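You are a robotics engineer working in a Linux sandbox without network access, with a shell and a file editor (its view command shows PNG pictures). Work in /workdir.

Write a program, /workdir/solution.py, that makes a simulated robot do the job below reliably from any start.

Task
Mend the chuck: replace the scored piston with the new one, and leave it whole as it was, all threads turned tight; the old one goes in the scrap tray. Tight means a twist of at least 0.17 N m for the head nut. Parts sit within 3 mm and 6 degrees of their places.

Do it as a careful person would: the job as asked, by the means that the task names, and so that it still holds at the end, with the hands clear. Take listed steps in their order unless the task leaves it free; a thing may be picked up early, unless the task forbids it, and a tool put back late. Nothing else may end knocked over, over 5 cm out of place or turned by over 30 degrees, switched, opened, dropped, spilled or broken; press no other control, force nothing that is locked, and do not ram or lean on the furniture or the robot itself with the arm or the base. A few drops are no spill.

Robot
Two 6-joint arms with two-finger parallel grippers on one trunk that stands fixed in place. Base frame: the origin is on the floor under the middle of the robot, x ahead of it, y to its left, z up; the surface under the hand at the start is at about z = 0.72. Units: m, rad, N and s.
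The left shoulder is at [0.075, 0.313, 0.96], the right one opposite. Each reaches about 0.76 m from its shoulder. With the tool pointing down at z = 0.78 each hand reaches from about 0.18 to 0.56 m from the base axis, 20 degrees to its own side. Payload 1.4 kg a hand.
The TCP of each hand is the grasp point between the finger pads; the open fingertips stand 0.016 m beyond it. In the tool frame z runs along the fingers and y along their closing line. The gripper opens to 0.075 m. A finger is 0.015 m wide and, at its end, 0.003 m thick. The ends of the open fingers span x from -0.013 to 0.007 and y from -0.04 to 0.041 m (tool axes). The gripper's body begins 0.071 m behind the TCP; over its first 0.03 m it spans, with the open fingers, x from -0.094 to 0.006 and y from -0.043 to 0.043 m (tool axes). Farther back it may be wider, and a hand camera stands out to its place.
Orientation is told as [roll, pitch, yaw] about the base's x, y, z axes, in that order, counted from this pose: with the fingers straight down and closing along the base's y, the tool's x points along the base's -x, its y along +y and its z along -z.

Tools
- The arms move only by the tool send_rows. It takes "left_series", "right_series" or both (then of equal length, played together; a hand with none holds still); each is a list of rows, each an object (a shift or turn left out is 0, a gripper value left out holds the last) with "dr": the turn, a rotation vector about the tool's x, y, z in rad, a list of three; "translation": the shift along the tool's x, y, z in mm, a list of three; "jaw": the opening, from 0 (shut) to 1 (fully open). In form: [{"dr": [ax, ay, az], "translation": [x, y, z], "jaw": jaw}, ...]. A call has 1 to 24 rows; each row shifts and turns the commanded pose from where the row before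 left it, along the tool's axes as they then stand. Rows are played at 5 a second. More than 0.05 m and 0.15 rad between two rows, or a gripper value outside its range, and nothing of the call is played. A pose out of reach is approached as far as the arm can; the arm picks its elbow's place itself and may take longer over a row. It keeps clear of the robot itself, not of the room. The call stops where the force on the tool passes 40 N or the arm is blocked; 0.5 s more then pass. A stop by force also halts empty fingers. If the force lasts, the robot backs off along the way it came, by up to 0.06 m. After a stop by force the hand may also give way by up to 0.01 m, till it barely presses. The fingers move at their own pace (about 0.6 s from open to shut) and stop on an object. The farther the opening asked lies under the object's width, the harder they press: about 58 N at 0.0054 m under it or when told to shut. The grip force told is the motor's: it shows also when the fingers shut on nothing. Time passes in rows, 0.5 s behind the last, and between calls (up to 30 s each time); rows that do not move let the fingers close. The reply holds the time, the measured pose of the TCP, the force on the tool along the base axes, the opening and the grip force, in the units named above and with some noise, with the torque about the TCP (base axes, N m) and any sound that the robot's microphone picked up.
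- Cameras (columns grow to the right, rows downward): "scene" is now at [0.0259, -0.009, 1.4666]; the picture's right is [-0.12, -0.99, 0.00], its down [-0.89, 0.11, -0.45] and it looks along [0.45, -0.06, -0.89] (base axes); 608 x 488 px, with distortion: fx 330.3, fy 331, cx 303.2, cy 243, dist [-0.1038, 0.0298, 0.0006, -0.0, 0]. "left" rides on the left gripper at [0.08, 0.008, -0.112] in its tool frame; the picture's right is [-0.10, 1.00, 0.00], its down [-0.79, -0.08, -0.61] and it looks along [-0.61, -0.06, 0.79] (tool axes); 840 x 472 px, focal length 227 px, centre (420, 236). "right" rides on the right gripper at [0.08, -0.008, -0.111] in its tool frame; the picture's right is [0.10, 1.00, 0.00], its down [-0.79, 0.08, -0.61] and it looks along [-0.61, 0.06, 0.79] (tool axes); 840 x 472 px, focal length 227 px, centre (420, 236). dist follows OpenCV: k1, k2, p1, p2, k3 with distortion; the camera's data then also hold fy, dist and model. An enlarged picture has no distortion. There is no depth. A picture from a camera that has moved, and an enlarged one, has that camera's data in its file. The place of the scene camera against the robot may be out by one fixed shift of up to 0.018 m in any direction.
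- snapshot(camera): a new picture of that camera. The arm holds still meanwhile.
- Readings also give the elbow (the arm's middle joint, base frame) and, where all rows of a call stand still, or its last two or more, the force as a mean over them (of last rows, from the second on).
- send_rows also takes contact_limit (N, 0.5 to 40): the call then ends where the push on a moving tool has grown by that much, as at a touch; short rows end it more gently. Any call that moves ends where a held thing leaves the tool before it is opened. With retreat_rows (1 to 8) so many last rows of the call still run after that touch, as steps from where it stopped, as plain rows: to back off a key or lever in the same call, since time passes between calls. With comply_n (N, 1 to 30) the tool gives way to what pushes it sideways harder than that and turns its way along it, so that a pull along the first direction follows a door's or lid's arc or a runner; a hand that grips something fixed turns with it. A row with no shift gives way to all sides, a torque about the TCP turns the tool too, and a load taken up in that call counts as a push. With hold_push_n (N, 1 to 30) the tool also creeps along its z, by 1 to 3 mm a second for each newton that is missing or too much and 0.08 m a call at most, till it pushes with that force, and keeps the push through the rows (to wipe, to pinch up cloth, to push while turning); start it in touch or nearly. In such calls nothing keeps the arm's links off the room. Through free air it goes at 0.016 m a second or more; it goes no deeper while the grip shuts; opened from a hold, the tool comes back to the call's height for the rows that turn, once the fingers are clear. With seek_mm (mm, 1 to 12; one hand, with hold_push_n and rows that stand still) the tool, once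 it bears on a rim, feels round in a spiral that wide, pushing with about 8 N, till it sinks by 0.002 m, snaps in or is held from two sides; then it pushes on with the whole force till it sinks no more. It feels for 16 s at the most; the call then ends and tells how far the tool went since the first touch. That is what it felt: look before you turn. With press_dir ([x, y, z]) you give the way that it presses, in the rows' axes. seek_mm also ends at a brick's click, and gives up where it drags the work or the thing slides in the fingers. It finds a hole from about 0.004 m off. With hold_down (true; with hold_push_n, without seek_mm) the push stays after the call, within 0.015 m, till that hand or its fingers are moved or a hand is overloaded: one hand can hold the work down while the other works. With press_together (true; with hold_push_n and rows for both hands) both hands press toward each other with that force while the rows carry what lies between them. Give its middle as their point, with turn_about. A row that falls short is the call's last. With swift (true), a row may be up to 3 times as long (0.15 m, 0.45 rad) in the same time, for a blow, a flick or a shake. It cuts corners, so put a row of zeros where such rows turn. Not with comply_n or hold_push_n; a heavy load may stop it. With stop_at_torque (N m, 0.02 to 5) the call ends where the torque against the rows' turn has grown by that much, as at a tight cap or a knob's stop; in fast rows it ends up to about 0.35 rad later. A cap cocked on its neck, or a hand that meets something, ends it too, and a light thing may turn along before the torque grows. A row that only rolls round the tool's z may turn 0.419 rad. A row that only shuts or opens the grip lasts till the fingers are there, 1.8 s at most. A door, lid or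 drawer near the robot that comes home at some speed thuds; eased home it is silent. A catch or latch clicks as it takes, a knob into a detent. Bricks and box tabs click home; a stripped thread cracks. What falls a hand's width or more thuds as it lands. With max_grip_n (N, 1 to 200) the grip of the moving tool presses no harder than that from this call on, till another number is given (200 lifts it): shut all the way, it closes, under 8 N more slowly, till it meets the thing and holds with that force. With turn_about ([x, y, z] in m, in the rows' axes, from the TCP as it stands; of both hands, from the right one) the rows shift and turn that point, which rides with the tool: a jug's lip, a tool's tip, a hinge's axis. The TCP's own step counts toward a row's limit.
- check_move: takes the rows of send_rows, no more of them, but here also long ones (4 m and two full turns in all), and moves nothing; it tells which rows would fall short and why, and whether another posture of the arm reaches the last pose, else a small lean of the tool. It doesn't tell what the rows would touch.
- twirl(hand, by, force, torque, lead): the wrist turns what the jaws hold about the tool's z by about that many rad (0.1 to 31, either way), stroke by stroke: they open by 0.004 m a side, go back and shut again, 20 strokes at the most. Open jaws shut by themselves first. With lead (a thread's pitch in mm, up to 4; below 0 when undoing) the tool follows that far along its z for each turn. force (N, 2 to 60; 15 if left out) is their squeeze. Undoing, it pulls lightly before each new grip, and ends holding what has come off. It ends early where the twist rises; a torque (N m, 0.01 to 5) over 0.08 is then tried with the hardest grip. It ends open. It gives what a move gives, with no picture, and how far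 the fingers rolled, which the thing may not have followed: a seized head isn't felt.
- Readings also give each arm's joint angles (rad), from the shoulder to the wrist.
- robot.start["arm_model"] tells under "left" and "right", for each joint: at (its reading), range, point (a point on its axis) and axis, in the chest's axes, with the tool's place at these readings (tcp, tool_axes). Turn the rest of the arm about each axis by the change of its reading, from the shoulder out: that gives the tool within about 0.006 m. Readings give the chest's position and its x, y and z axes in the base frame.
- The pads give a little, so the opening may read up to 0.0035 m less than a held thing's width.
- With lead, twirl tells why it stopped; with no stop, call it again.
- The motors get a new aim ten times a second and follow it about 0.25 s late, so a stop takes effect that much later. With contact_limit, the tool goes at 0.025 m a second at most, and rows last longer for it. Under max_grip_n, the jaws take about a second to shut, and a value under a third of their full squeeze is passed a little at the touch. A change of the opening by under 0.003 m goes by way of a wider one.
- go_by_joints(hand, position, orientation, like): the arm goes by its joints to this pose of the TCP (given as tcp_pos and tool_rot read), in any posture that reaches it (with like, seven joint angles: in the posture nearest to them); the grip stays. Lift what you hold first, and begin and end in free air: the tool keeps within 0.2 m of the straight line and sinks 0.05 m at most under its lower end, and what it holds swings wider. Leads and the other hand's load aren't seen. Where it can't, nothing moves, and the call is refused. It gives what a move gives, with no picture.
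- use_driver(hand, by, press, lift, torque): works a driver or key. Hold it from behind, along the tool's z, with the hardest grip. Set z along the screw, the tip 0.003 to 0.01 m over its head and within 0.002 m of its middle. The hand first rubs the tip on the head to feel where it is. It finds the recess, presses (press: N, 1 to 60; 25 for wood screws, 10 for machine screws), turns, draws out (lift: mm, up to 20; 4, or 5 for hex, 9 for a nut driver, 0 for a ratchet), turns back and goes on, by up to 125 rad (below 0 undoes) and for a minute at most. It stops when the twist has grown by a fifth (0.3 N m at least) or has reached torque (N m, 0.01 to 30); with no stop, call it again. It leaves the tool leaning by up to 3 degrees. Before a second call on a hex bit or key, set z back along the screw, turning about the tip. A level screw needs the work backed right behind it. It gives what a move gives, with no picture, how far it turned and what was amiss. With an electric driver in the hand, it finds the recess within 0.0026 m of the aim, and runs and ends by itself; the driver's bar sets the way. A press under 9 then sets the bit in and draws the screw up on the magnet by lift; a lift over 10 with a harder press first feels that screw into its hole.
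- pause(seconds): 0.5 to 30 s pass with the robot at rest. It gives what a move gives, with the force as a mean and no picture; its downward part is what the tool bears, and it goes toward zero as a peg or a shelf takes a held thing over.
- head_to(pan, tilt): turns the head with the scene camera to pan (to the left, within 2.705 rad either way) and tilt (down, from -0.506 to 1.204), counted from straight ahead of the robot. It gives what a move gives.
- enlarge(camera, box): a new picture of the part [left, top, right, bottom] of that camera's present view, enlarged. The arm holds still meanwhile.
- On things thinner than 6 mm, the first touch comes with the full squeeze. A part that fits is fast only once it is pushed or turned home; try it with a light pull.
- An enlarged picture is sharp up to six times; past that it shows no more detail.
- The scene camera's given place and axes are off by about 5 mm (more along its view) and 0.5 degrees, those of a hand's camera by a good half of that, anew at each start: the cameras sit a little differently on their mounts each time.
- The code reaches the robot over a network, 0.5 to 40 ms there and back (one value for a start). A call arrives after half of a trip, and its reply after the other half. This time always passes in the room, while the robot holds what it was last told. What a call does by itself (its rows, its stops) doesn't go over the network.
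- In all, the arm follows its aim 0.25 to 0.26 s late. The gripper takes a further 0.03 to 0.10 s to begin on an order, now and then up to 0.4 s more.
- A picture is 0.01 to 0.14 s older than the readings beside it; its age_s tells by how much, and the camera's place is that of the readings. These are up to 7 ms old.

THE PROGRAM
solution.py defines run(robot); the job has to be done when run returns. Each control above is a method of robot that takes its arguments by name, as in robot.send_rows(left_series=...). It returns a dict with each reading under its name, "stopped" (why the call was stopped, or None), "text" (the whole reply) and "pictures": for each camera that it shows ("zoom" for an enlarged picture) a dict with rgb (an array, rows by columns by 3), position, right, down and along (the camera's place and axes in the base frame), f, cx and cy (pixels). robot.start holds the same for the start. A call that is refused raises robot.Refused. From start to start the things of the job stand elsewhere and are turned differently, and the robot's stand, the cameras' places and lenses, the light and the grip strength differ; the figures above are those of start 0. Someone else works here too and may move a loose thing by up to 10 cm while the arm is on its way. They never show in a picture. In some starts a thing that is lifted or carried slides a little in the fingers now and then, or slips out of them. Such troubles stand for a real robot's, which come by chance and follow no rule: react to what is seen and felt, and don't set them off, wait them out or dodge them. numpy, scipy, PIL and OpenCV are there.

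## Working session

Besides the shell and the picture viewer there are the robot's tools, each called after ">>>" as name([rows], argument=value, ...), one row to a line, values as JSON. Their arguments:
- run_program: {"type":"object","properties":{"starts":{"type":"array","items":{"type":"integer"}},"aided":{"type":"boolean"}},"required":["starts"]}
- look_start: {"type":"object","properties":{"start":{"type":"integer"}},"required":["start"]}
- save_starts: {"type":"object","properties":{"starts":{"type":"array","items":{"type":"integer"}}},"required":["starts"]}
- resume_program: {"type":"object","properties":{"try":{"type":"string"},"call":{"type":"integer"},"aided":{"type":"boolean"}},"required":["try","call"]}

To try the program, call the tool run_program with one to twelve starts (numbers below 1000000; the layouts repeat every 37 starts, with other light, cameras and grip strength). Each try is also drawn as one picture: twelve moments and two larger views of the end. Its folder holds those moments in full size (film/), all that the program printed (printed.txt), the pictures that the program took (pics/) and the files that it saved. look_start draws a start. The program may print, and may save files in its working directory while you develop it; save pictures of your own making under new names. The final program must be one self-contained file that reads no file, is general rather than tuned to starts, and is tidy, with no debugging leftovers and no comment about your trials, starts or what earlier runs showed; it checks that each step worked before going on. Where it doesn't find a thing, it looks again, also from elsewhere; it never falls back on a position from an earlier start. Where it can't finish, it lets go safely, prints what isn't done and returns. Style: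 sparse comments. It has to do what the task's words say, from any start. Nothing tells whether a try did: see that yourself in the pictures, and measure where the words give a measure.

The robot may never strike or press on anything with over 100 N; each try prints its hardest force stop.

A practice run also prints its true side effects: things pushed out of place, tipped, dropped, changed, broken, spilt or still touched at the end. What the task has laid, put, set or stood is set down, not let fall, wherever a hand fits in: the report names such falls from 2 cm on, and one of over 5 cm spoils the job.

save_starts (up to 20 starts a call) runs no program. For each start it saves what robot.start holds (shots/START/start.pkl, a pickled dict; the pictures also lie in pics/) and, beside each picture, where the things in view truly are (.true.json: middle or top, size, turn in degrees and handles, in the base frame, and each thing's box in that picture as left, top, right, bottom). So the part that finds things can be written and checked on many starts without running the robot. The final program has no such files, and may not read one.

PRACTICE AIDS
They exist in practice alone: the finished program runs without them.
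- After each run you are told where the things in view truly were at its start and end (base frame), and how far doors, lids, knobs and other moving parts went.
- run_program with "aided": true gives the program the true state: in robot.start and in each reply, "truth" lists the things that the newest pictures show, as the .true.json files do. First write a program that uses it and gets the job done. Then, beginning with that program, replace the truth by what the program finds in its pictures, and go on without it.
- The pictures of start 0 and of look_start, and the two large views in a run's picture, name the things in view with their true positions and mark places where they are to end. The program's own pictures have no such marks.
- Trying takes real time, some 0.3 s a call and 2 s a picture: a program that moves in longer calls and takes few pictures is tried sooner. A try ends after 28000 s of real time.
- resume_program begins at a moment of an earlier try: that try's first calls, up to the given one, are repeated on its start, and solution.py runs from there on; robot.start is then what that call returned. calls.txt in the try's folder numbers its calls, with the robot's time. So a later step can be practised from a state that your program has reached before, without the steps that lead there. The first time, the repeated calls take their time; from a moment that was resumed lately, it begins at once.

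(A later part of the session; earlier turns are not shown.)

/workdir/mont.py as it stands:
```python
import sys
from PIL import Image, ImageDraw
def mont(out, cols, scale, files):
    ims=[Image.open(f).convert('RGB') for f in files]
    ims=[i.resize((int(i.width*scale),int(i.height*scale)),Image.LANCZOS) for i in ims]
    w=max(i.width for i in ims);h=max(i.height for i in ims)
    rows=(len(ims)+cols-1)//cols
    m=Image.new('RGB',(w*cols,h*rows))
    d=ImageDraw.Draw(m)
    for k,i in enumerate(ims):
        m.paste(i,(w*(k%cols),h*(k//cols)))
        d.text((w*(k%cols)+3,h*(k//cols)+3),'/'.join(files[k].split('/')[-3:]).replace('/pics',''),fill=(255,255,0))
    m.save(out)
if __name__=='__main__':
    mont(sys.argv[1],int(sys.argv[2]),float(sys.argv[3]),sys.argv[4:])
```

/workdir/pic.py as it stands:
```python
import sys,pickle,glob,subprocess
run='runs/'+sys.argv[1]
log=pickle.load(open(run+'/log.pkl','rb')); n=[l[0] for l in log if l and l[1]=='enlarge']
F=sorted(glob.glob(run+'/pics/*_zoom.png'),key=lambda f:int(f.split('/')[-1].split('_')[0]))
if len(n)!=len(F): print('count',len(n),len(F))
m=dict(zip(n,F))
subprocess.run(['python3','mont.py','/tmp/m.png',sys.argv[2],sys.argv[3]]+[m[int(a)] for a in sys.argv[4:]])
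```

```bash
cd /workdir && awk '/FOUND 361/,/match 583/' runs/027_start11/out.txt | grep -v "^TRUTH\|weigh" | cut -c1-200 | head -150
```

```text
FOUND 361 jaw head [374.49 -52.07 736.92] 0.0035099068652000294
   TRUTH [('head gasket', [0.504, -0.111, 0.789], -135.0, 0), ('jaw head', [0.375, -0.052, 0.737], -165.0, 0), ('head nut', [0.499, -0.244, 0.729], -128.0, 0), ('head nut', [0.394, -0.104, 0.731], -56
Done: take off the jaw head
STEP 4 take off the guide bush call 361 cpu 123
  travel right [ 503. -111.  850.] level 780.0 clash 0 12
  fix 363 0.65 529 [ 0.26 -0.19 -0.24 -0.07 -0.13 -0.03]
  fix 367 0.66 523 [-0.19  0.46  0.45  0.09 -0.1   0.02]
  held 374 guide bush 0.55 80 [-1.2  0.1  0.1 -0.  -0.   0. ] 0.56 80 [-1.7  0.1  0.7  0.  -0.8 -0. ]
  spot guide bush [160.6  101.75   0.  ] 8.9
  travel right [ 463. -297.  763.] level 840.0 clash 0 24
  held 377 guide bush 0.59 80 [-0.1  0.   0.2 -0.  -0.1  0. ] 0.60 81 [-0.8  0.1  1.  -0.  -1.2  0. ]
  fix 378 0.63 16 [ 0.39 -1.55  1.12  0.28  0.44 -0.3 ]
380 put -1.6 T [ 464.9 -296.9  741.2] aim-read [-0.8 -1.2 -1.2 -0.3  0.2  0.2] F [-0.6 -1.1  4.1] M [0.09 0.02 0.05] w 24.4 59
  see 384 guide bush 15 0 ('0.64 107', array([ 465.49, -295.65,  719.  ]), array([-0.23, -0.27, -1.  ,  0.05, -0.03,  0.  ]))
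Done: take off the guide bush
STEP 5 take off the gasket call 384 cpu 124
  travel right [ 503. -112.  850.] level 840.0 clash 0 14
  fix 386 0.62 542 [ 0.06 -0.78 -0.14  0.11  0.14  0.05]
  fix 389 0.67 511 [-0.59  0.43  0.55  0.2   0.05  0.01]
  held 396 gasket 0.64 173 [-0.3  0.1 -0.1  0.7 -0.1  0.1] 0.64 173 [-0.3  0.1 -0.1  0.4 -0.2  0.1]
  spot gasket [137.3 -33.9   0. ] 3.4
  travel right [ 383. -183.  756.] level 840.0 clash 0 23
  held 399 gasket 0.72 173 [ 0.1 -0.  -0.1  0.3 -0.  -0. ] 0.72 173 [ 0.1 -0.  -0.1  0.2 -0.   0. ]
  fix 400 0.70 571 [-0.37 -0.61 -0.19  0.45 -0.05  0.11]
402 put 1.8 T [ 383.2 -181.9  737.5] aim-read [ 0.1 -2.1 -5.  -0.2 -0.1 -0.1] F [-1.1  0.2  6.7] M [-0.24  0.13 -0.04] w 46.8 59
  see 406 gasket 15 0 ('0.75 199', array([ 384.47, -182.79,  719.87]), array([ 0.02, -0.02, -0.13, -0.04, -0.03, -0.16]))
Done: take off the gasket
STEP 6 scrap the scored piston call 406 cpu 125
  travel right [ 502. -111.  850.] level 840.0 clash 0 17
  fix 408 0.71 462 [-0.05  0.16  0.42 -0.04  0.01 -0.12]
  fix 411 0.67 432 [-0.29  0.24  0.63 -0.16 -0.28 -0.15]
  held 417 scored piston 0.66 164 [-0.2  0.1 -0.5 -0.  -0.   0. ] 0.66 164 [ 0.   0.1 -1.5 -0.1 -0.8  0. ]
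  travel right [ 325. -309.  810.] level 810.0 clash 0 26
  see 420 scrap tray 24 0 ('0.45 320', array([ 326.12, -319.  ,  714.41]), array([ -1.16, -10.18,  -5.59,  -0.23,   0.03,   0.25]))
  travel right [ 324. -319.  779.] level 780.0 clash 0 6
  held 422 scored piston 0.61 163 [ 0.1 -0.  -0.3 -0.  -0.   0. ] 0.61 163 [ 0.3 -0.1 -1.  -0.1 -0.6  0. ]
  fix 423 0.68 546 [-1.34 -1.01  0.51  0.13  0.02 -0.01]
425 put 5.1 T [ 325.2 -318.4  764.2] aim-read [-0.6 -0.7 -7.2 -0.4  0.1  0. ] F [-3.9  0.3 16.3] M [ 0.02  0.28 -0.04] w 8.4 59
  see 429 scored piston 15 0 ('0.62 195', array([ 327.71, -318.21,  725.32]), array([ 0.19,  0.25,  1.32,  0.04, -0.04, -0.  ]))
Done: scrap the scored piston
STEP 7 fit the new piston call 429 cpu 127
BRING new piston 0.6981317007977319 5.0 right
  travel right [ 275. -143.  799.] level 780.0 clash 0 15
  fix 431 0.72 639 [-1.28 -0.88  0.68  0.06 -0.04 -0.03]
  see 432 new piston 20 0 ('0.79 192', array([ 274.4 , -141.78,  721.07]), array([-0.87, -1.12,  1.07,  0.06, -0.06,  0.  ]))
  held 437 new piston 0.78 161 [-0.2  0.   0.2 -0.  -0.1  0. ] 0.79 160 [-0.1  0.  -0.4 -0.1 -0.9  0. ]
  travel right [ 502. -112.  842.] level 840.0 clash 0 27
  held 440 new piston 0.79 161 [-0.  -0.   0.1  0.  -0.  -0. ] 0.79 161 [-0.  -0.1 -0.2  0.  -0.5 -0. ]
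  held 443 new piston 0.79 161 [-0. -0.  0.  0. -0.  0.] 0.79 161 [ 0.  -0.  -0.3  0.  -0.5 -0. ]
  fix 444 0.70 385 [-0.16 -0.3   1.02 -0.21 -0.18 -0.24]
  lined up 446 [ 0.22 -0.21 21.9  -0.03 -0.11  0.13]
447 entered -8.5 T [ 501.9 -112.3  819.2] aim-read [ 2.1 -0.3  0.4 -0.1  0.  -0.4] F [3.8 1.2 0.8] M [-0.07  0.09  0.03] w 8.6 59
449 pressed -0.0 T [ 501.  -111.8  807.6] aim-read [ -8.2  -4.  -12.   -1.4   2.5   0.1] F [-10.   -3.8   4. ] M [-0.02 -0.07  0.05] w 8.6 59
  fix 453 0.71 468 [-0.15  0.72 -1.25 -0.08  0.11 -0.06]
  sits 454 new piston 0.76 42 [-0.03  0.06  0.95 -0.11 -0.06  0.  ]
Done: fit the new piston
STEP 8 fit the gasket call 454 cpu 129
BRING gasket 3.434552806526603 6.387111517702024 right
  travel right [ 383. -181.  759.] level 840.0 clash 0 19
  fix 456 0.72 538 [ 0.69 -1.72 -0.77  0.45 -0.2  -0.03]
  see 457 gasket 20 0 ('0.06 201', array([ 401.65, -196.48,  720.64]), array([ 17.18, -13.68,   0.64,  -0.  ,  -0.  ,  -3.78]))
  see 457 gasket 20 9 ('0.10 193', array([ 386.23, -196.99,  739.2 ]), array([  1.75, -14.19,  19.2 ,  -0.01,  -0.02,   7.08]))
  see 457 gasket 20 -9 ('0.03 191', array([ 385.99, -204.97,  708.6 ]), array([  1.51, -22.18, -11.4 ,   0.  ,   0.  ,  -1.22]))
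  see 458 gasket 110 0 ('0.76 166', array([ 396.13, -235.5 ,  719.04]), array([ 11.66, -52.71,  -0.96,  -0.01,  -0.01,   2.41]))
  travel right [ 395. -234.  758.] level 780.0 clash 0 8
  fix 460 0.69 656 [-0.18  0.07  0.19  0.04 -0.04  0.02]
  see 461 gasket 20 0 ('0.74 199', array([ 396.1 , -235.16,  719.41]), array([-0.03,  0.34,  0.37, -0.05, -0.04, -0.07]))
466 BLOCKED [ 1.09 -0.2  13.44 -0.3   0.33  0.45] T [ 395.6 -233.9  760.2] aim-read [ -1.4   0.3 -24.1   0.5  -0.3  -0.9] F [-1.1  1.3 22.1] M [-0.56  0.69 -0.06] w 68.0 1
Trouble: something is in the way of the right hand.
TROUBLE 466
   TRUTH [('new piston', [0.504, -0.111, 0.788], 142.0, 0), ('head gasket', [0.395, -0.235, 0.723], 137.0, 0), ('guide bush', [0.464, -0.296, 0.727], -98.0, 0), ('jaw head', [0.375, -0.052, 0.737], -1
BRING gasket 3.7178362094017623 6.387111517702024 right
  travel right [ 395. -234.  759.] level 720.0 clash 2 4
  fix 469 0.69 660 [ 0.07  0.75 -0.57 -0.08 -0.05  0.26]
  see 470 gasket 20 0 ('0.74 199', array([ 396.11, -235.1 ,  719.27]), array([ 0.01,  0.06, -0.73, -0.03, -0.03, -0.03]))
475 BLOCKED [ 1.57 -0.15 13.5  -0.21  0.09  0.25] T [ 396.1 -233.8  760.1] aim-read [ -2.2  -0.7 -24.2   0.4   0.1  -1.2] F [-1.7  0.9 21.3] M [-0.5   0.65 -0.02] w 68.0 0
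Trouble: something is in the way of the right hand.
TROUBLE 475
   TRUTH [('new piston', [0.504, -0.111, 0.788], 142.0, 0), ('head gasket', [0.395, -0.235, 0.723], 137.0, 0), ('guide bush', [0.464, -0.296, 0.727], -98.0, 0), ('jaw head', [0.375, -0.052, 0.737], -1
BRING gasket 3.690922804030316 6.387111517702024 right
  travel right [ 395. -234.  759.] level 720.0 clash 1 4
  fix 478 0.69 654 [ 0.27  0.28 -0.08  0.1  -0.    0.13]
  see 479 gasket 20 0 ('0.74 199', array([ 396.05, -235.07,  719.37]), array([-0.06,  0.04, -0.63, -0.05, -0.05,  0.  ]))
  held 488 gasket 0.71 175 [-0.   0.1 -0.1 -0.3 -0.   0.1] 0.71 175 [-0.   0.1 -0.2 -0.2  0.   0.1]
  travel right [ 503. -112.  857.] level 840.0 clash 0 21
  held 490 gasket 0.63 175 [-0.  -0.  -0.1 -0.3  0.1 -0. ] 0.63 175 [-0.  -0.  -0.1 -0.1  0.1 -0. ]
  held 493 gasket 0.64 175 [ 0.   0.  -0.  -0.1  0.   0. ] 0.64 175 [ 0.  0. -0. -0.  0.  0.]
  fix 494 0.67 208 [-0.31  0.09  0.1   0.03  0.06  0.05]
  lined up 498 [ 0.2  -0.02 40.85  0.17  0.05 -0.09]
499 entered -6.9 T [ 504.1 -111.8  835.9] aim-read [ 0.9 -0.4 -0.3 -0.6  0.1  0.1] F [-0.4  0.   0.6] M [0.01 0.08 0.01] w 46.8 59
501 pressed -1.1 T [ 502.9 -111.4  802.7] aim-read [ -7.7  -3.2 -10.7  -1.2   2.4  -0.1] F [-6.9 -1.9  4.5] M [-0.12  0.11 -0.05] w 46.8 59
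  fix 505 0.66 540 [ 0.09 -0.36 -1.2  -0.18 -0.02  0.05]
  sits 506 gasket 0.65 189 [ 0.06 -0.15  0.17  0.1   0.18  0.03]
Done: fit the gasket
STEP 9 fit the guide bush call 506 cpu 147
BRING guide bush 1.0 5.0 right
  travel right [ 462. -296.  770.] level 840.0 clash 4 15
  fix 508 0.62 507 [-0.32 -1.11 -0.23  0.15  0.03 -0.08]
  see 509 guide bush 20 0 ('0.69 116', array([ 465.99, -295.98,  718.48]), array([ 0.5 , -0.34, -1.52, -0.01, -0.07, -0.  ]))
  held 514 guide bush 0.58 81 [-0.6  0.2 -0.1 -0.  -0.1  0. ] 0.60 81 [-1.2  0.2  0.5 -0.  -0.9  0. ]
  travel right [ 502. -112.  846.] level 840.0 clash 0 24
   # 515 send_rows 775.5 ['heard: thud']
INJECT 515 guide bush [ 479.59 -261.95  862.81] 11 28
Trouble: the guide bush has slipped.
TROUBLE 517
   TRUTH [('new piston', [0.504, -0.111, 0.788], 142.0, 0), ('head gasket', [0.505, -0.111, 0.789], -135.0, 0), ('guide bush', [0.464, -0.293, 0.727], -99.0, 0), ('jaw head', [0.375, -0.052, 0.737], -
  travel right [ 439. -288.  882.] level 780.0 clash 0 15
  fix 524 0.00 0 [-0. -0.  0.  0.  0.  0.]
  travel right [ 439. -297.  882.] level 950.0 clash 0 34
  fix 528 0.64 641 [-0.14 -0.44 -0.09  0.17  0.09  0.13]
  travel right [ 436. -292.  882.] level 950.0 clash 0 23
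  fix 532 0.68 556 [-0.39  0.88 -0.5   0.   -0.15  0.12]
INSPECT 533 1 [ 460. -292.  720.] 0.57 cpu 162
FOUND 533 guide bush [ 465.34 -293.83  728.11] 0.0015515343558940597
   TRUTH [('guide bush', [0.464, -0.293, 0.727], -99.0, 0)]
BRING guide bush 0.6982239992459729 5.0 right
  travel right [ 464. -295.  769.] level 780.0 clash 0 11
  fix 535 0.60 105 [-0.15 -2.56  1.97  0.33 -0.03  0.52]
  see 536 guide bush 20 0 ('0.69 107', array([ 465.99, -294.4 ,  718.66]), array([ 0.65, -0.57, -1.34,  0.02, -0.01,  0.  ]))
  held 545 guide bush 0.61 80 [-1.   0.1 -0.3 -0.  -0.1  0. ] 0.62 80 [-1.4  0.2  0.  -0.  -0.9  0. ]
  travel right [ 503. -111.  847.] level 840.0 clash 0 24
  held 548 guide bush 0.49 79 [ 0.1  0.  -0.2 -0.  -0.   0. ] 0.50 79 [-0.1  0.1 -0.1  0.  -0.7 -0. ]
  held 552 guide bush 0.50 79 [ 0.1 -0.  -0.2 -0.  -0.   0. ] 0.50 79 [-0.2  0.   0.1 -0.  -0.8  0. ]
  fix 553 0.69 446 [-0.54 -0.08 -0.75 -0.19 -0.14 -0.04]
  lined up 556 [ 0.27 -0.01 26.    0.07  0.01  0.09]
557 entered -2.2 T [ 503.2 -111.2  830.1] aim-read [ 2.  -0.9 -6.3 -0.3 -0.1 -0.4] F [6.6 2.  4.9] M [0.02 0.03 0.02] w 24.4 59
558 felt -9.4 T [ 503.5 -110.8  822.9] aim-read [ 2.1  0.9  7.2 -0.2 -0.5 -0.1] F [ 0.8 -1.7 -4. ] M [ 0.04 -0.09  0.06] w 24.4 59
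560 pressed -2.1 T [ 504.2 -111.7  806.7] aim-read [ -5.4  -2.7 -12.   -1.2   1.8  -0.1] F [-14.3  -6.    3.4] M [-0.01 -0.09 -0.04] w 24.4 59
  fix 564 0.64 537 [ 0.04 -0.61 -0.4  -0.1  -0.3   0.03]
  sits 565 guide bush 0.28 97 [ 0.03 -0.05  0.45  0.05  0.04 -0.  ]
  sits 565 guide bush 0.28 97 [ 0.03 -0.05  0.47  0.05  0.03 -0.  ]
  sits 565 guide bush 0.28 97 [ 0.02 -0.05  0.5   0.05  0.03 -0.  ]
  sits 565 guide bush 0.15 95 [-0.   -0.    5.25  0.   -0.   -0.  ]
  sits 565 guide bush 0.11 107 [ 0.01 -0.01 11.29  0.    0.01 -0.  ]
  sits 565 guide bush 0.12 107 [ 0.   -0.01 11.29  0.    0.   -0.  ]
  sits 565 guide bush 0.07 107 [ 0.   -0.   17.87 -0.   -0.    0.  ]
  sits 565 guide bush 0.06 107 [ 0.   -0.   23.03  0.   -0.    0.  ]
Trouble: the guide bush does not sit in its place.
TROUBLE 565
   TRUTH [('new piston', [0.505, -0.112, 0.788], 146.0, 0), ('head gasket', [0.505, -0.111, 0.789], -135.0, 0), ('guide bush', [0.505, -0.112, 0.795], -116.0, 0), ('jaw head', [0.375, -0.052, 0.737], 
  travel right [ 486. -118.  881.] level 840.0 clash 0 5
  fix 569 0.65 493 [-0.4   0.77  0.4  -0.09 -0.14 -0.03]
  sits 570 guide bush 0.25 96 [ 0.02 -0.04  0.5   0.03  0.03 -0.  ]
  sits 570 guide bush 0.25 96 [ 0.02 -0.04  0.54  0.03  0.03 -0.  ]
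  sits 570 guide bush 0.24 96 [ 0.02 -0.04  0.61  0.03  0.03 -0.  ]
  sits 570 guide bush 0.22 96 [ 0.02 -0.04  1.28  0.04  0.02 -0.  ]
  sits 570 guide bush 0.15 95 [-0.   -0.01  5.83  0.01  0.    0.  ]
  sits 570 guide bush 0.09 108 [ 0.   -0.01 11.68  0.01 -0.    0.  ]
  sits 570 guide bush 0.08 108 [-0.    0.01 14.55 -0.01 -0.01 -0.  ]
  sits 570 guide bush 0.08 106 [-0.    0.01 24.91 -0.01 -0.01  0.  ]
```

```bash
cd /workdir && cat src/d_arm.py; cat src/b2_parts.py
```

```text
# ---------------------------------------------------------------- an arm

MOUNTS = {'left': pose((80.1, 7.85, -111.1), rot(np.radians([-28.45, -31.38, 91.75]))),
          'right': pose((80.1, -7.85, -111.1), rot(np.radians([-30.57, -27.75, 81.09])))}
OPEN = 75.0


class Trouble(Exception):
    """A step did not work."""


def hand(tip, yaw, lean=0.0):
    """The tool's pose with its fingertips at this point, leaning towards its camera's side."""
    axes = rot(UP * yaw) @ DOWN @ rot((0, -lean, 0))
    return pose(np.array(tip) + UP * 2.5 * abs(np.sin(lean)), axes) @ pose((-6 * np.sin(lean), 0, -TIP))


class Arm:
    """Moves a hand to true poses, learning from its camera how far the motors' readings are out."""
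    PLAY = np.radians([0.145, 0, 0, 0, 0.06, 0.02])
    STICK = np.radians([0.07, 0.28, 0.15, 0.11, 0.09, 0.17])
    DRAG = np.radians([0.14, 0.11, 0.11, 0.22, 0.22, 0.04])
    TRIM = np.r_[[8.0] * 3, [1.2 * DEG] * 3]
    STRIDE = np.array([0.1, 0.1, 0.15, 0.2, 0.25, 0.5])
    SPRING = 1000 * np.array([80, 80, 80, 10, 10, 10.0])
    MIDDLE = np.array([0.35, 0.6, 1.5, 1.1, 1.57, 0.0])
    # The joints' offsets and their change with the angle, sag, the base's shift and tilt, the tool's shift and turn.
    DOUBT = np.r_[[0.8 * DEG] * 3, [2.5 * DEG] * 3, [0.4 * DEG] * 6, [0.6 * DEG] * 3, 16, 16, 6, [0.8 * DEG] * 2, [0.5] * 3, [0.1 * DEG] * 3]
    USUAL = np.r_[[0] * 12, [1.4 * DEG] * 3, [0] * 11]

    def __init__(self, robot, side):
        self.robot, self.side = robot, side
        self.chain, self.mount = Chain(robot.start, side), MOUNTS[side]
        self.lens = robot.start['pictures'][side]
        middle = hand(self.chain.points[0] * (0, 0.5, 0) + (375, 0, 800), 0)
        on_average = self.error_terms(self.chain.solve(middle, self.chain.guess(middle))[0])[:3] / [[7], [7], [2]]
        self.info, self.pull = np.diag(1 / self.DOUBT ** 2) + on_average.T @ on_average, self.USUAL / self.DOUBT ** 2
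        self.errors = np.linalg.solve(self.info, self.pull)
        self.links = self.chain.at
        self.fix_at, self.fix_rest = self.chain.tool, np.zeros(6)
        self.take(robot.start)
        self.told_mount = inv(self.read) @ camera_pose(self.lens)
        self.aim, self.trim, self.push = self.read, np.zeros(6), 0.0
        self.rest = hand(self.chain.points[0] * (0, 1.07, 0) + (270, 0, TABLE + 400), 0, 38 * DEG)
        self.part, self.sighted, self.parked, self.adrift = None, False, False, False

    def take(self, reply):
        told = {key[len(self.side) + 1:]: value for key, value in reply.items() if key.startswith(self.side + '_')}
        self.read = pose(np.array(told['tcp_pos']) * 1000, Rotation.from_euler('xyz', told['tool_rot']).as_matrix() @ DOWN)
        self.q = np.array(told['joint angles'])[Chain.JOINTS]
        self.links = np.clip(self.links, self.q - self.PLAY, self.q + self.PLAY)
        self.force, self.moment = np.array(told['force']), np.array(told['moment'])
        self.width, self.squeeze = told['grip_width'] * 1000, told['finger_force']

    def error_terms(self, q):
        T, points, axes = self.chain.frames(q)
        J = np.c_[np.cross(axes, T[:3, 3] - points), axes].T
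        load = (np.cross(apply(T, (-44, 0, -130)) - points, -UP) * axes).sum(1) / 1000
        base = lever(T[:3, 3] - points[0])[:, :5]
        return np.hstack([J, J * np.sin(q - self.MIDDLE), (J * load)[:, 1:4], base, np.kron(np.eye(2), T[:3, :3])])

    def error(self, read, q):
        away = gap(read, self.fix_at)
        fresh = np.exp(-(norm(away[:3]) / 100) ** 2 - (norm(away[3:]) / 0.8) ** 2)
        return self.error_terms(q) @ self.errors + fresh * self.fix_rest

    @property
    def T(self):
        """The best guess of the tool's true pose."""
        return nudged(self.read, self.error(self.read, self.q) + self.chain.forward(self.q)[1] @ (self.links - self.q))

    def learn(self, true, doubt):
        terms = self.error_terms(self.q)
        seen = gap(true, self.read) - terms[:, :6] @ (self.links - self.q)
        scatter = np.linalg.inv(stiffness(0.55, 0.1))
        away = gap(self.read, self.fix_at)
        news = np.clip(norm(away[:3]) / 30 + norm(away[3:]) / 0.3, 0.1, 1)
        weight = news * np.linalg.inv(doubt + scatter)
        self.info += terms.T @ weight @ terms
        self.pull += terms.T @ weight @ seen
        self.errors = np.linalg.solve(self.info, self.pull)
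        self.fix_at, self.fix_rest = self.read, scatter @ np.linalg.solve(doubt + scatter, seen - terms @ self.errors)

    def doubt(self):
        terms = self.error_terms(self.q)
        return terms @ np.linalg.solve(self.info, terms.T) + np.linalg.inv(stiffness(1.0, 0.25))

    def joints_for(self, goal, q=None):
        """The joint angles at which the tool truly has this pose, or None if it is out of reach."""
        if q is None:
            q = self.chain.solve(goal, self.chain.guess(goal))[0]
        read = goal
        for _ in range(3):
            read = nudged(goal, -self.error(read, q))
            q, reached = self.chain.solve(read, q)
        return q if reached else None

    def room(self, *goals):
        """The least room that the joints have left at these poses; below zero if one is out of reach."""
        least, q = np.pi, None
        for goal in goals:
            q = self.joints_for(goal, q)
            if q is None:
                return -1.0
            least = min(least, self.chain.room(q))
        return least

    def bearing(self, point):
        return np.arctan2(*(point - self.chain.points[0])[1::-1])

    def play(self, aims, jaw=None, rest=0, **options):
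        """Send the aim through these poses, one row each."""
        rows, last = [], self.aim
        for aim in aims:
            step = inv(last) @ aim
            rows.append({'translation': step[:3, 3].tolist(), 'dr': rotvec(step[:3, :3]).tolist()})
            last = aim
        rows += [{'translation': [0, 0, 0]} for _ in range(rest)]
        if jaw is not None:
            rows[0]['jaw'] = float(np.clip(jaw / OPEN, 0, 1))
        for first in range(0, len(rows), 24):
            reply = self.robot.send_rows(**{self.side + '_series': rows[first:first + 24]}, **options)
            self.take(reply)
            self.aim = ([self.aim] + aims)[:first + 25][-1]
            stopped = reply['stopped'] or 'out of reach' in reply['text']
            if stopped:
                self.aim, self.trim, self.push, self.adrift = self.read, np.zeros(6), 0.0, True
            if self.part and not self.part.fills(self):
                raise self.give_up().lost('has slipped')
            if stopped:
                raise Trouble(f"the {self.side} arm stopped: {reply['stopped'] or 'out of reach'}")

    def aim_anew(self):
        """A stop leaves the robot's aim somewhere near the reading; this puts it right there."""
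        turn = Rotation.from_matrix(self.read[:3, :3] @ DOWN).as_euler('xyz')
        with suppress(self.robot.Refused):
            self.robot.go_by_joints(hand=self.side, position=(self.read[:3, 3] / 1000).tolist(), orientation=turn.tolist(),
                                    like=np.insert(self.q, 2, 0).tolist())
            self.aim, self.trim, self.adrift = self.read, np.zeros(6), False

    def carry_along(self):
        self.part.T = self.T @ self.part.in_hand
        self.part.yaw = yaw_of(self.part.T)

    def give_up(self):
        """No longer count the part as held; tells which it was."""
        self.carry_along()
        part, self.part = self.part, None
        return part

    def steady(self):
        """Wait for the arm to stop swinging."""
        for _ in range(6):
            before = self.read
            self.play([], rest=1)
            if norm(gap(self.read, before)[:3]) < 0.5:
                break

    def steer(self, path, push=0.0, lead=1.0, **options):
        """Lead the joints along a path, aiming ahead of each by what friction, load and a push hold back."""
        if self.adrift:
            self.aim_anew()
        aims, run = [self.aim], np.zeros(6)
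        for last, q, down in zip(path, path[1:], np.linspace(self.push, push, len(path))[1:]):
            run = np.where(run * (q - last) < 0, np.clip(run, -0.05 * DEG, 0.05 * DEG), run) + q - last
            ahead = lead * ((self.STICK + self.PLAY) * np.clip(run / (0.05 * DEG), -1, 1) + self.DRAG * np.tanh(run / (1.5 * DEG)))
            ahead += self.chain.forward(q)[1][2] * ((self.part.weight if self.part else 0) - down) / self.SPRING
            aims += between(aims[-1], nudged(self.chain.frames(q + ahead)[0], self.trim), 48, 0.44 if options.get('swift') else 0.148)
        self.push = push
        self.play(aims[1:], **options)
        if self.q[2] < 45 * DEG:
            self.steady()

    def line(self, goals, pace, spin=0.13, start=None):
        """The joints' path along straight lines through these true poses."""
        poses = [self.T if start is None else start]
        for goal in goals:
            poses += between(poses[-1], goal, pace, spin)
        path = [self.chain.solve(self.read, self.q)[0] + self.links - self.q if start is None else self.posture(start)]
        for A, B in zip(poses, poses[1:]):
            q = self.posture(B, path[-1])
            n = int(max(abs(q - path[-1]) / self.STRIDE)) + 1
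            path += [self.posture(nudged(A, gap(B, A) * k / n), q) for k in range(1, n)] + [q]
        return path

    def posture(self, goal, q=None):
        q = self.joints_for(goal, q)
        if q is None:
            raise Trouble(f'the {self.side} hand does not reach its goal')
        return q

    def go(self, *goals, pace=10.0, spin=0.13, **options):
        self.steer(self.line(goals, pace, spin), **options)

    def arc(self, a, b, pace=30.0):
        """The joints' shortest path from one posture to another."""
        step = gap(self.chain.frames(b)[0], self.chain.frames(a)[0])
        n = int(max(norm(step[:3]) / pace, norm(step[3:]) / 0.12, abs(b - a).max() / 0.14)) + 1
        return list(np.linspace(a, b, n + 1))

    def true_pose(self, q):
        read = self.chain.frames(q)[0]
        return nudged(read, self.error(read, q))

    def settle(self, goal, within=0.6, tries=8, pace=10.0):
        """In free air, work against friction and load until the tool rests at the goal."""
        trim, lead, before = self.trim, 1.0, np.zeros(6)
        for k in range(tries + 1):
            miss = drift = gap(self.T, goal)
            if miss[:3] @ before[:3] < -0.6 * before[:3] @ before[:3]:
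                lead, drift = 0.65 * lead, (miss + before) / 2
            if k:
                size = np.r_[drift[:3] / 3, drift[3:] / (0.8 * DEG)] ** 2
                step = np.clip(drift * (0.15 + 0.7 * size / (1 + size)), -self.TRIM / 2, self.TRIM / 2)
                self.trim, before = np.clip(self.trim - step, -self.TRIM, self.TRIM), miss
            limit = within * (1 + k / tries)
            if norm(miss[:2]) < limit and abs(miss[2]) < 0.5 + limit and norm(miss[3:]) < 1.5 * limit * DEG:
                return
            if k > 4 and norm(drift[:3]) > 5:
                show(self, 'BLOCKED %s' % (miss / U))  #D
                self.trim = trim
                raise Trouble(f'something is in the way of the {self.side} hand')
            if k < tries:
                self.go(goal, pace=pace, lead=lead)
        print('  unsettled', len(self.robot.log), miss / U)  #D

    def jaws(self, width, **options):
        self.play([], jaw=width, rest=1, **options)

    def still_picture(self, box):
        """An enlarged picture, taken anew if the arm has swayed since it was last read."""
        for _ in range(4):
            picture = self.robot.enlarge(camera=self.side, box=box)['pictures']['zoom']
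            sway = gap(camera_pose(picture) @ inv(self.told_mount), self.read)
            self.told_mount = inv(self.read) @ camera_pose(picture)
            if norm(sway[:3]) < 1.6:
                break
            print('  sway', sway / U)  #D
            self.steady()
        return picture

    def look(self, points, margin=6):
        """An enlarged picture of these points from the hand's camera, or None if they are out of its view."""
        p = apply(inv(self.T @ self.mount), points)
        pixels = p[:, :2] / np.maximum(p[:, 2:], 10) * self.lens['f'] + (self.lens['cx'], self.lens['cy'])
        low, high = np.maximum(pixels.min(0) - margin, 0), np.minimum(pixels.max(0) + margin, self.lens['rgb'].shape[1::-1])
        if np.any(high - low < 12):
            return None
        shot = Shot(self.still_picture([int(v) for v in (*low, *high)]), self.mount)
        shot.width = self.width
        finger = np.vstack([(-45, 0, -50), FINGER, (7, 25, -75), (-45, 0, -75)]) + (0, self.width / 2, 0)
        palm = np.array([(-45, -75, -18), (-45, 75, -18), (10, 75, -160), (10, -75, -160)])
        for outline in (finger, finger * (1, -1, 1), palm):
            cv2.fillPoly(shot.hidden, [shot.project(outline).astype(np.int32)], 1)
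        shot.hidden = cv2.dilate(shot.hidden, np.ones((9, 9), np.uint8))
        shot.T = self.T @ self.mount
        return shot

    def find_mount(self):
        """Measure where the camera sits from the fingers that it sees."""
        shots = []
        for width in (20, OPEN):
            self.jaws(width)
            shot = self.look(apply(self.T, [(6, y, z) for y in (-48, 48) for z in (22, -40)]))
            shot.T, shot.hidden = self.mount, shot.hidden * 0
            shots.append(shot)
        fit = Fit(shots, FINGER, np.eye(4), stiffness(4, 0.3), search=9, slack=3, trace=FingerOutline)
        print('mount', fit.score, gap(fit.T, np.eye(4)) / U)  #D
        if fit.score > 0.5:
            self.mount = inv(fit.T) @ self.mount
        return fit.score > 0.5
# ---------------------------------------------------------------- the parts

# Colour of the top and of the side, and how much brightness and hue vary.
STUFF = {
    'table': ((205, 185, 145), (205, 185, 145), 0.25, 0.08),
    'black': ((40, 38, 33), (35, 33, 28), 0.3, 0.1),
    'body': ((155, 162, 120), (110, 113, 78), 0.25, 0.1),
    'label': ((165, 152, 127), (165, 152, 127), 0.2, 0.08),
    'gasket': ((110, 42, 34), (88, 35, 27), 0.25, 0.2),
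    'head': ((80, 80, 64), (64, 59, 42), 0.25, 0.1),
    'steel': ((185, 170, 146), (150, 132, 100), 0.4, 0.12),
    'mirror': ((160, 146, 128), (160, 142, 110), 0.6, 0.25),
    'rust': ((100, 72, 49), (86, 60, 39), 0.25, 0.12),
    'brass': ((175, 138, 80), (190, 148, 76), 0.42, 0.15),
    'ring': ((60, 75, 90), (60, 75, 90), 0.35, 0.4),
    'red': ((160, 52, 40), (130, 42, 33), 0.25, 0.3),
    'blue': ((78, 100, 126), (62, 78, 98), 0.25, 0.3),
    'hole': ((35, 30, 22), (35, 30, 22), 0.6, 0.2),
    'finger': ((55, 52, 47), (55, 52, 47), 0.3, 0.1),
}
STUFF_ROW = {name: k for k, name in enumerate(STUFF)}
LOOKS = np.array([[*tone(v[side]), v[2], v[3], v[3]] for v in STUFF.values() for side in (0, 1)], np.float32)
# The sides of bare metal take on the colour of what it stands on, more or less.
SHINE = np.array([side * (name in ('mirror', 'rust', 'brass')) for name in STUFF for side in (0, 1)])
TINTS = (LOOKS - LOOKS[0])[:, :3] * np.repeat([name in ('red', 'blue', 'gasket') for name in STUFF], 2)[:, None]
TINTS = np.c_[TINTS, 0.15 * abs(TINTS)]

TABLE = 720.0
STUDS = [(-45.0, 0.0), (45.0, 0.0)]
SIGNS = [(1, 1), (-1, 1), (-1, -1), (1, -1)]
BODY = [slab('black', 148.9, 78.4, 1.5, 0, 8.4), slab('body', 112.2, 44.5, 3, 8.4, 66),
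        slab('label', 60.1, 0.2, 0, 21.6, 50, (0, -22.3)), hole(25.4, 66),
        *[disc('steel', 9.1, 8.4, 11.7, (66.35 * a, 31.25 * b)) for a, b in SIGNS],
        *[disc('steel', 5.8, 92, 104.4, at, rims=(1,)) for at in STUDS]]
# The studs' shanks and the air fittings show no dependable edges, but a hand has to keep clear of them.
FITTINGS = [slab('black', 24, 36, 1, 8.4, 58, (-67, 0)), *[disc('steel', 6, 66, 104, at) for at in STUDS]]
GASKET = [slab('gasket', 116, 48, 3, 0.2, 4.9), hole(17.3, 4.9), *[hole(7.6, 4.9, at) for at in STUDS]]
JAW = np.array([(16.6, 0), (26.9, 0), (26.9, 12.8), (11.25, 12.8)])
HEAD = [slab('head', 112, 44, 3, 0, 26), hole(12, 26), *[hole(7.4, 26, at) for at in STUDS],
        *[Solid('black', (JAW * (a, b))[::a * b], 0, 26, 34) for a, b in SIGNS]]
NUT = [disc('mirror', 25, 8.5, 17.2, rims=(0,)), disc('mirror', 24.5, 17.2, 17.8, rims=(1,)),
       disc('mirror', 13, 0, 8.5, rims=(0,)), hole(6.7, 17.8), hole(6.7, 0)]
BUSH = [disc('brass', 26, 4.5, 15), disc('brass', 16, 0, 4.5, rims=(0,)), hole(11.2, 15), hole(11.2, 0)]


def piston(stuff, seals):
    return [disc(stuff, 23.9, 0.8, 16), disc(seals, 24.1, 3.2, 6.1), disc(seals, 24.1, 10.2, 13.1),
            disc(stuff, 10, 16, 42.5, rims=(0,)), disc(stuff, 7.6, 42.5, 44, rims=(1,))]


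def tray(stuff, length, width, height):
    walls = [slab(stuff, length - 20, 3.5, 0, 0, height, (0, s * (width / 2 - 1.75))) for s in (1, -1)]
    walls += [slab(stuff, 3.5, width - 20, 0, 0, height, (s * (length / 2 - 1.75), 0)) for s in (1, -1)]
    return [slab(stuff, length - 1, width - 1, 12, 0, 4, rims=()), *walls]


# The outline of a finger as its own hand's camera sees it, from the pad's far edge round the tip.
FINGER = np.array([(-30.7, 0.05, -21.2), (-24.7, 0.05, -9.7), (-17.6, 0.05, 1.6), (-11.3, 0.05, 9.1), (-4.2, 0.05, 16.4),
                   (7.5, 0.05, 15.25), (6.17, 0.6, 15.38), (6.17, 2.0, 15.38), (6.18, 2.94, 13.87), (6.27, 4.82, 3.32),
                   (6.37, 6.92, -8.75), (6.4, 7.83, -12.77), (6.5, 12.84, -24.84), (6.6, 17.82, -36.91),
                   (6.67, 21.2, -44.95), (6.72, 23.03, -50.99)])
FINGER_SAMPLES = (5, 5, 5, 5, 5, 0, 5, 0, 10, 10, 3, 10, 10, 6, 4)
TIP = 16.0


class FingerOutline(Outline):
    def __init__(self, shot, corners, T, others=()):
        spans = list(zip(corners[:-1], corners[1:], FINGER_SAMPLES))
        points = np.array([a + (b - a) * (k + 0.5) / n for a, b, n in spans for k in range(n)]) + (0, shot.width / 2, 0)
        along = np.array([(b - a) / norm(b - a) for a, b, n in spans for _ in range(n)])
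        points, along = np.vstack([points, points * (1, -1, 1)]), np.vstack([along, along * (-1, 1, -1)])
        pixels = shot.project(apply(T, points))
        tangent = shot.project(apply(T, points + 0.1 * along)) - pixels
        keep = shot.shows(pixels)
        self.points, self.pixels = points[keep], pixels[keep]
        self.normal = (tangent[:, ::-1] * (1, -1) / norm(tangent)[:, None])[keep]
        step = LOOKS[0, :3] - LOOKS[2 * STUFF_ROW['finger'], :3]
        self.step, self.spread = np.tile(step, (keep.sum(), 1)), np.tile((0.6, 0.4, 0.4), (keep.sum(), 1))
```

```bash
cd /workdir && python3 pic.py 027_start11 3 0.6 564 565 570 460 461 479; cat src/b_vision.py
```

```text
# ---------------------------------------------------------------- shapes and their edges

MIX = np.array([[0.3, 0.5, 0.2], [2.0, -2.0, 0.0], [1.0, 1.0, -2.0]], np.float32).T


def tone(rgb):
    """Log brightness and two log colour ratios: steps in these ignore exposure and colour cast."""
    return np.log(np.asarray(rgb, np.float32) + 14) @ MIX


class Solid:
    """A convex upright prism: the corners of a polygon (or one point), rounded off by a radius."""

    def __init__(self, stuff, corners, radius, z0, z1, rims=(0, 1), spacing=None):
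        self.stuff, self.radius, self.z, self.rims, self.spacing = stuff, radius, (z0, z1), rims, spacing
        self.corners = np.array(corners, float).reshape(-1, 2)
        self.round = len(self.corners) == 1
        spacing = spacing or (1.6 if self.round else 3.0)
        if self.round:
            a = np.linspace(0, 2 * np.pi, max(10, int(6.3 * radius / spacing)), endpoint=False)
            out = np.c_[np.cos(a), np.sin(a)]
            outline = self.corners + radius * out
        else:
            outline, out, facets = [], [], []
            for p, q in zip(self.corners, np.roll(self.corners, -1, 0)):
                n = max(1, int(norm(q - p) / spacing))
                side = np.array([q[1] - p[1], p[0] - q[0]]) / norm(q - p)
                outline += [p + (q - p) * (k + 0.5) / n + radius * side for k in range(n)]
                out += [side] * n
                facets.append(side)
            if radius:
                facets += [(np.cos(a), np.sin(a)) for a in np.radians([30, 60, 120, 150, 210, 240, 300, 330])]
            outline, out, self.facets = np.array(outline), np.array(out), np.array(facets)
            self.offsets = (self.facets @ self.corners.T).max(1) + radius
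        along = np.c_[-out[:, 1], out[:, 0], np.zeros(len(out))]
        self.points = np.vstack([np.zeros((0, 3))] + [np.c_[outline, np.full(len(out), self.z[k])] for k in rims])
        self.along = np.tile(along, (len(rims), 1))
        n = int((z1 - z0) / spacing)
        self.levels = z0 + (z1 - z0) * (np.arange(n) + 0.5) / max(n, 1)

    def edges(self, eye):
        d = self.corners - eye[:2]
        if not len(self.levels) or norm(d).min() <= self.radius + 0.1:
            return self.points, self.along
        middle = np.arctan2(*d.mean(0)[::-1])
        bearing = middle + wrap(np.arctan2(d[:, 1], d[:, 0]) - middle)
        points = [self.points]
        for sign in (1, -1):
            graze = bearing + sign * np.arcsin(self.radius / norm(d))
            k = np.argmax(sign * graze)
            xy = self.corners[k] + sign * self.radius * np.array([-np.sin(graze[k]), np.cos(graze[k])])
            points.append(np.c_[np.tile(xy, (len(self.levels), 1)), self.levels])
        return np.vstack(points), np.vstack([self.along, np.tile(UP, (2 * len(self.levels), 1))])

    def moved(self, shift):
        return Solid(self.stuff, self.corners + shift[:2], self.radius, *np.add(self.z, shift[2]), self.rims, self.spacing)

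    def hull(self):
        a = np.radians(np.arange(0, 360, 30))
        ring = (self.corners[:, None] + self.radius * np.c_[np.cos(a), np.sin(a)]).reshape(-1, 2)
        return np.vstack([np.c_[ring, np.full(len(ring), z)] for z in self.z])

    def depth_of(self, points):
        flat, z = points[:, :2], points[:, 2]
        across = self.radius - norm(flat - self.corners[0]) if self.round else (self.offsets - flat @ self.facets.T).min(1)
        return np.min([across, z - self.z[0], self.z[1] - z], 0)

    def hit(self, eye, rays):
        """Depth at which each ray enters (inf for a miss), and whether it does so through the side."""
        with np.errstate(divide='ignore', invalid='ignore'):
            ta, tb = (self.z[0] - eye[2]) / rays[:, 2], (self.z[1] - eye[2]) / rays[:, 2]
            if self.round:
                o, d = eye[:2] - self.corners[0], rays[:, :2]
                a, b = (d * d).sum(1), d @ o
                root = np.sqrt(b * b - a * (o @ o - self.radius ** 2))
                enter, leave = (-b - root) / a, (-b + root) / a
            else:
                rate = rays[:, :2] @ self.facets.T
                t = (self.offsets - self.facets @ eye[:2]) / rate
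                enter, leave = np.where(rate < 0, t, -np.inf).max(1), np.where(rate >= 0, t, np.inf).min(1)
            flat = np.minimum(ta, tb)
            first = np.maximum(enter, flat)
            inside = (first < np.minimum(leave, np.maximum(ta, tb))) & (first > 0)
        return np.where(inside, first, np.inf), enter > flat


def disc(stuff, diameter, z0, z1, at=(0, 0), **more):
    return Solid(stuff, [at], diameter / 2, z0, z1, **more)


def slab(stuff, length, width, radius, z0, z1, at=(0, 0), **more):
    corners = np.array([(1, 1), (-1, 1), (-1, -1), (1, -1)]) * (length / 2 - radius, width / 2 - radius)
    return Solid(stuff, corners + at, radius, z0, z1, **more)


def hole(diameter, z, at=(0, 0), stuff='hole'):
    return disc(stuff, diameter, z - 0.03, z + 0.03, at, rims=(1,), spacing=1.2)


def is_round(solids):
    return not any(solid.corners.any() for solid in solids)


class Shot:
    """A picture without distortion; T is the camera's pose in the frame that things are told in."""

    def __init__(self, picture, T=None):
        self.rgb = np.asarray(picture['rgb'], np.uint8)
        self.f, self.centre = float(picture['f']), np.array([picture['cx'], picture['cy']]) - 0.5
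        self.T = camera_pose(picture) if T is None else T
        self.size = np.array(self.rgb.shape[1::-1])
        self.smooth = cv2.GaussianBlur(self.rgb.astype(np.float32), (0, 0), 0.7)
        self.tone = tone(self.smooth)
        self.hidden, self.softened = np.zeros(self.rgb.shape[:2], np.uint8), {}

    def soft(self, sigma):
        if sigma not in self.softened:
            self.softened[sigma] = cv2.GaussianBlur(self.tone, (0, 0), sigma)
        return self.softened[sigma]

    def project(self, points):
        p = apply(inv(self.T), points)
        return self.centre + self.f * p[..., :2] / np.maximum(p[..., 2:], 1.0)

    def rays(self, pixels):
        flat = (np.asarray(pixels, float) - self.centre) / self.f
        return np.concatenate([flat, np.ones(flat.shape[:-1] + (1,))], -1) @ self.T[:3, :3].T

    def on_level(self, pixels, z):
        rays = self.rays(pixels)
        return self.T[:3, 3] + rays * (z - self.T[2, 3]) / rays[..., 2:]

    def shows(self, pixels, border=4):
        inside = np.all((pixels > border) & (pixels < self.size - 1 - border), -1)
        at = np.clip(np.nan_to_num(pixels), 0, self.size - 1).astype(int)
        return inside & (self.hidden[at[..., 1], at[..., 0]] == 0)


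def camera_pose(picture):
    axes = Rotation.from_matrix(np.array([picture['right'], picture['down'], picture['along']], float).T)
    return pose(np.array(picture['position']) * 1000, axes.as_matrix())


def lattice(reach, stride):
    steps = np.arange(-(reach // stride), reach // stride + 1) * stride
    points = np.stack(np.meshgrid(steps, steps), -1).reshape(-1, 2)
    return points[norm(points) <= reach]


def sample(image, pixels):
    pixels = np.ascontiguousarray(pixels, np.float32)
    return cv2.remap(image, pixels, None, cv2.INTER_LINEAR, borderMode=cv2.BORDER_REPLICATE)


def cast(shot, bodies, pixels):
    """For each pixel the depth, a number for the face that it shows, and that face's row of LOOKS."""
    rays = shot.rays(pixels)
    depth = np.full(len(rays), 1e6)
    face, look = np.full(len(rays), -2), np.zeros(len(rays), int)
    count = 0
    for solids, T in bodies:
        eye, local = apply(inv(T), shot.T[:3, 3]), rays @ T[:3, :3]
        for solid in solids:
            t, side = solid.hit(eye, local)
            nearer = t < depth
            depth[nearer] = t[nearer]
            face[nearer] = 2 * count + side[nearer]
            look[nearer] = 2 * STUFF_ROW[solid.stuff] + side[nearer]
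            count += 1
    return depth, face, look


class Outline:
    """The edge points of a body that a shot should show, each with the step in tone expected across it."""

    def __init__(self, shot, solids, T, others=()):
        eye = apply(inv(T), shot.T[:3, 3])
        found = [solid.edges(eye) for solid in solids]
        points, along = np.vstack([e[0] for e in found]), np.vstack([e[1] for e in found])
        owner = np.repeat(np.arange(len(solids)), [len(e[0]) for e in found])
        pixels = shot.project(apply(T, points))
        tangent = shot.project(apply(T, points + 0.1 * along)) - pixels
        depth = apply(inv(shot.T) @ T, points)[:, 2]
        scale = shot.f / np.maximum(depth, 1.0)
        keep = shot.shows(pixels) & (depth > 20) & (norm(tangent) > 0.025 * scale)
        normal = tangent[:, ::-1] * (1, -1) / np.maximum(norm(tangent), 1e-9)[:, None]
        points, owner, pixels, normal, depth, scale = (v[keep] for v in (points, owner, pixels, normal, depth, scale))
        aside = normal * np.maximum(0.4 * scale, 1.5)[:, None]
        deep, face, look = (v.reshape(2, -1) for v in cast(shot, [(solids, T), *others], np.vstack([pixels + aside, pixels - aside])))
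        own = face // 2 == owner
        flush = (look[0] == look[1]) & (abs(deep[0] - deep[1]) < 2)
        keep = ~flush & (face[0] != face[1]) & np.any(own & (abs(deep - depth) < 5), 0) & np.all(own | (deep > depth - 2.5), 0)
        self.points, self.owner, self.pixels, self.normal = points[keep], owner[keep], pixels[keep], normal[keep]
        self.look = look[:, keep]
        floor = cast(shot, others, shot.project(apply(T, [(10 * a, 10 * b, 0) for a, b in SIGNS])))[2]
        plus, minus = (LOOKS + np.outer(SHINE, TINTS[floor].mean(0)))[self.look]
        self.step = plus[:, :3] - minus[:, :3]
        self.spread = np.sqrt(plus[:, 3:] ** 2 + minus[:, 3:] ** 2 + (0.35 * self.step) ** 2)

    def likeness(self, steps, faint=0.09):
        """How well measured steps (points x places x 3) suit each edge point, from 0 to 1."""
        power = (steps * steps).sum(-1)
        misfit = (((steps - 0.85 * self.step[:, None]) / self.spread[:, None]) ** 2).sum(-1)
        return power ** 2 / (power ** 2 + faint ** 4) / (1 + misfit / 5) ** 2

    def candidates(self, shot, reach):
        """Offsets along each normal at which the picture has an edge, and their likeness."""
        t = np.arange(-reach - 4, reach + 5)
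        line = self.pixels[:, None] + t[None, :, None] * self.normal[:, None]
        tangent = (self.normal[:, ::-1] * (1, -1))[:, None]
        colours = sum(sample(shot.smooth, line + k * tangent) for k in (-1.5, 0, 1.5)) / 3
        slope, profile = norm((colours[:, 4:-2] - colours[:, 2:-4]) @ MIX), tone(colours)
        steps = (profile[:, 6:-2] + profile[:, 7:-1] - profile[:, 2:-6] - profile[:, 1:-7]) / 2
        left, mid, right = slope[:, :-2], slope[:, 1:-1], slope[:, 2:]
        peak = (mid > left) & (mid >= right) & shot.shows(line[:, 4:-4])
        offset = t[4:-4] + np.where(peak, 0.5 * (left - right) / np.minimum(left - 2 * mid + right, -1e-6), 0)
        return offset, self.likeness(steps) * peak * mid ** 2 / (mid ** 2 + 3.5 ** 2)

    def scores(self, shot, shifts, stride):
        """Mean likeness for each of these shifts of the whole outline, which lie about a stride apart."""
        soft = shot.soft(0.4 * stride)
        at = self.pixels.astype(np.float32)[:, None] + shifts.astype(np.float32)
        aside = (self.normal * (1.5 + 0.5 * stride)).astype(np.float32)[:, None]
        return self.likeness(sample(soft, at + aside) - sample(soft, at - aside)).mean(0)

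    def scan(self, shot, reach, stride):
        shifts = lattice(reach, stride)
        return shifts, self.scores(shot, shifts, stride)


def stiffness(shift, turn):
    """Information matrix of a pose known to within these mm and degrees (one value or one per axis)."""
    return np.diag(1 / np.r_[np.ones(3) * shift, np.ones(3) * turn * DEG] ** 2)


class Fit:
    """Pose T of a body, drawn from a guess onto the edges in one or more shots."""

    def __init__(self, shots, solids, guess, prior, others=(), search=0.0, slack=1.5, trace=Outline):
        self.T, self.score, self.count, self.info = guess, 0.0, 0, np.zeros((6, 6))
        scale = [s.f / max(apply(inv(s.T), guess[:3, 3])[2], 50.0) for s in shots]
        if trace is Outline and is_round(solids) and abs(guess[2, 2]) > 0.95:
            prior = prior + 1e9 * np.outer(*[np.r_[0, 0, 0, guess[:3, 2]]] * 2)
        if search:
            self.slide(shots[0], trace(shots[0], solids, guess, others), search * scale[0], prior)
        for wide in (slack, slack / 2.5, 0.0):
            self.outlines = [trace(s, solids, self.T, others) for s in shots]
            self.count = sum(len(o.points) for o in self.outlines)
            if self.count < 12:
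                self.score = 0.0
                return
            seen = [(s, o, max(wide * k, 1.3)) for s, o, k in zip(shots, self.outlines, scale) if len(o.points)]
            found = [o.candidates(s, int(2.5 * blur + 2)) for s, o, blur in seen]
            for shrink in (1, 1, 0.85, 0.7, 0.6, 0.6):
                self.info, pull, total = np.zeros((6, 6)), np.zeros(6), 0.0
                for (s, o, blur), (offset, like) in zip(seen, found):
                    J, moved = self.linear(s, o)
                    miss = offset - moved[:, None]
                    w = like * np.exp(-0.5 * (miss / max(blur * shrink, 1.1)) ** 2)
                    o.miss = (w * miss).sum(1) / (w.sum(1) + 1e-9)
                    o.weight = w.sum(1) / (w.sum(1) + 0.15)
                    self.info += J.T @ (J * o.weight[:, None]) / blur ** 2
                    pull += J.T @ (o.weight * o.miss) / blur ** 2
                    total += o.weight.sum()
                self.T = nudged(self.T, np.linalg.solve(self.info + prior, pull + prior @ gap(guess, self.T)))
            self.score = total / self.count

    @property
    def merit(self):
        """The score, less where little of the body shows."""
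        return self.score * self.count / (self.count + 10)

    def linear(self, shot, outline):
        """How far each edge point moves along its normal for a nudge of the body, and how far it has."""
        world = apply(self.T, outline.points)
        p = apply(inv(shot.T), world)
        n = outline.normal
        g = np.c_[n, -(n * p[:, :2]).sum(1) / p[:, 2]] * (shot.f / p[:, 2:]) @ shot.T[:3, :3].T
        return np.c_[g, np.cross(world - self.T[:3, 3], g)], ((shot.project(world) - outline.pixels) * n).sum(1)

    def slide(self, shot, outline, reach, prior):
        if len(outline.points) >= 12:
            shifts, scores = outline.scan(shot, reach, max(2, int(reach / 14)))
            best = shifts[np.argmax(scores * (1 - 0.15 * (norm(shifts) / reach) ** 2))]
            J = self.linear(shot, outline)[0][:, :3]
            step = np.linalg.solve(J.T @ J / len(J) + prior[:3, :3], J.T @ (outline.normal @ best) / len(J))
            self.T = nudged(self.T, np.r_[step, 0, 0, 0])
```

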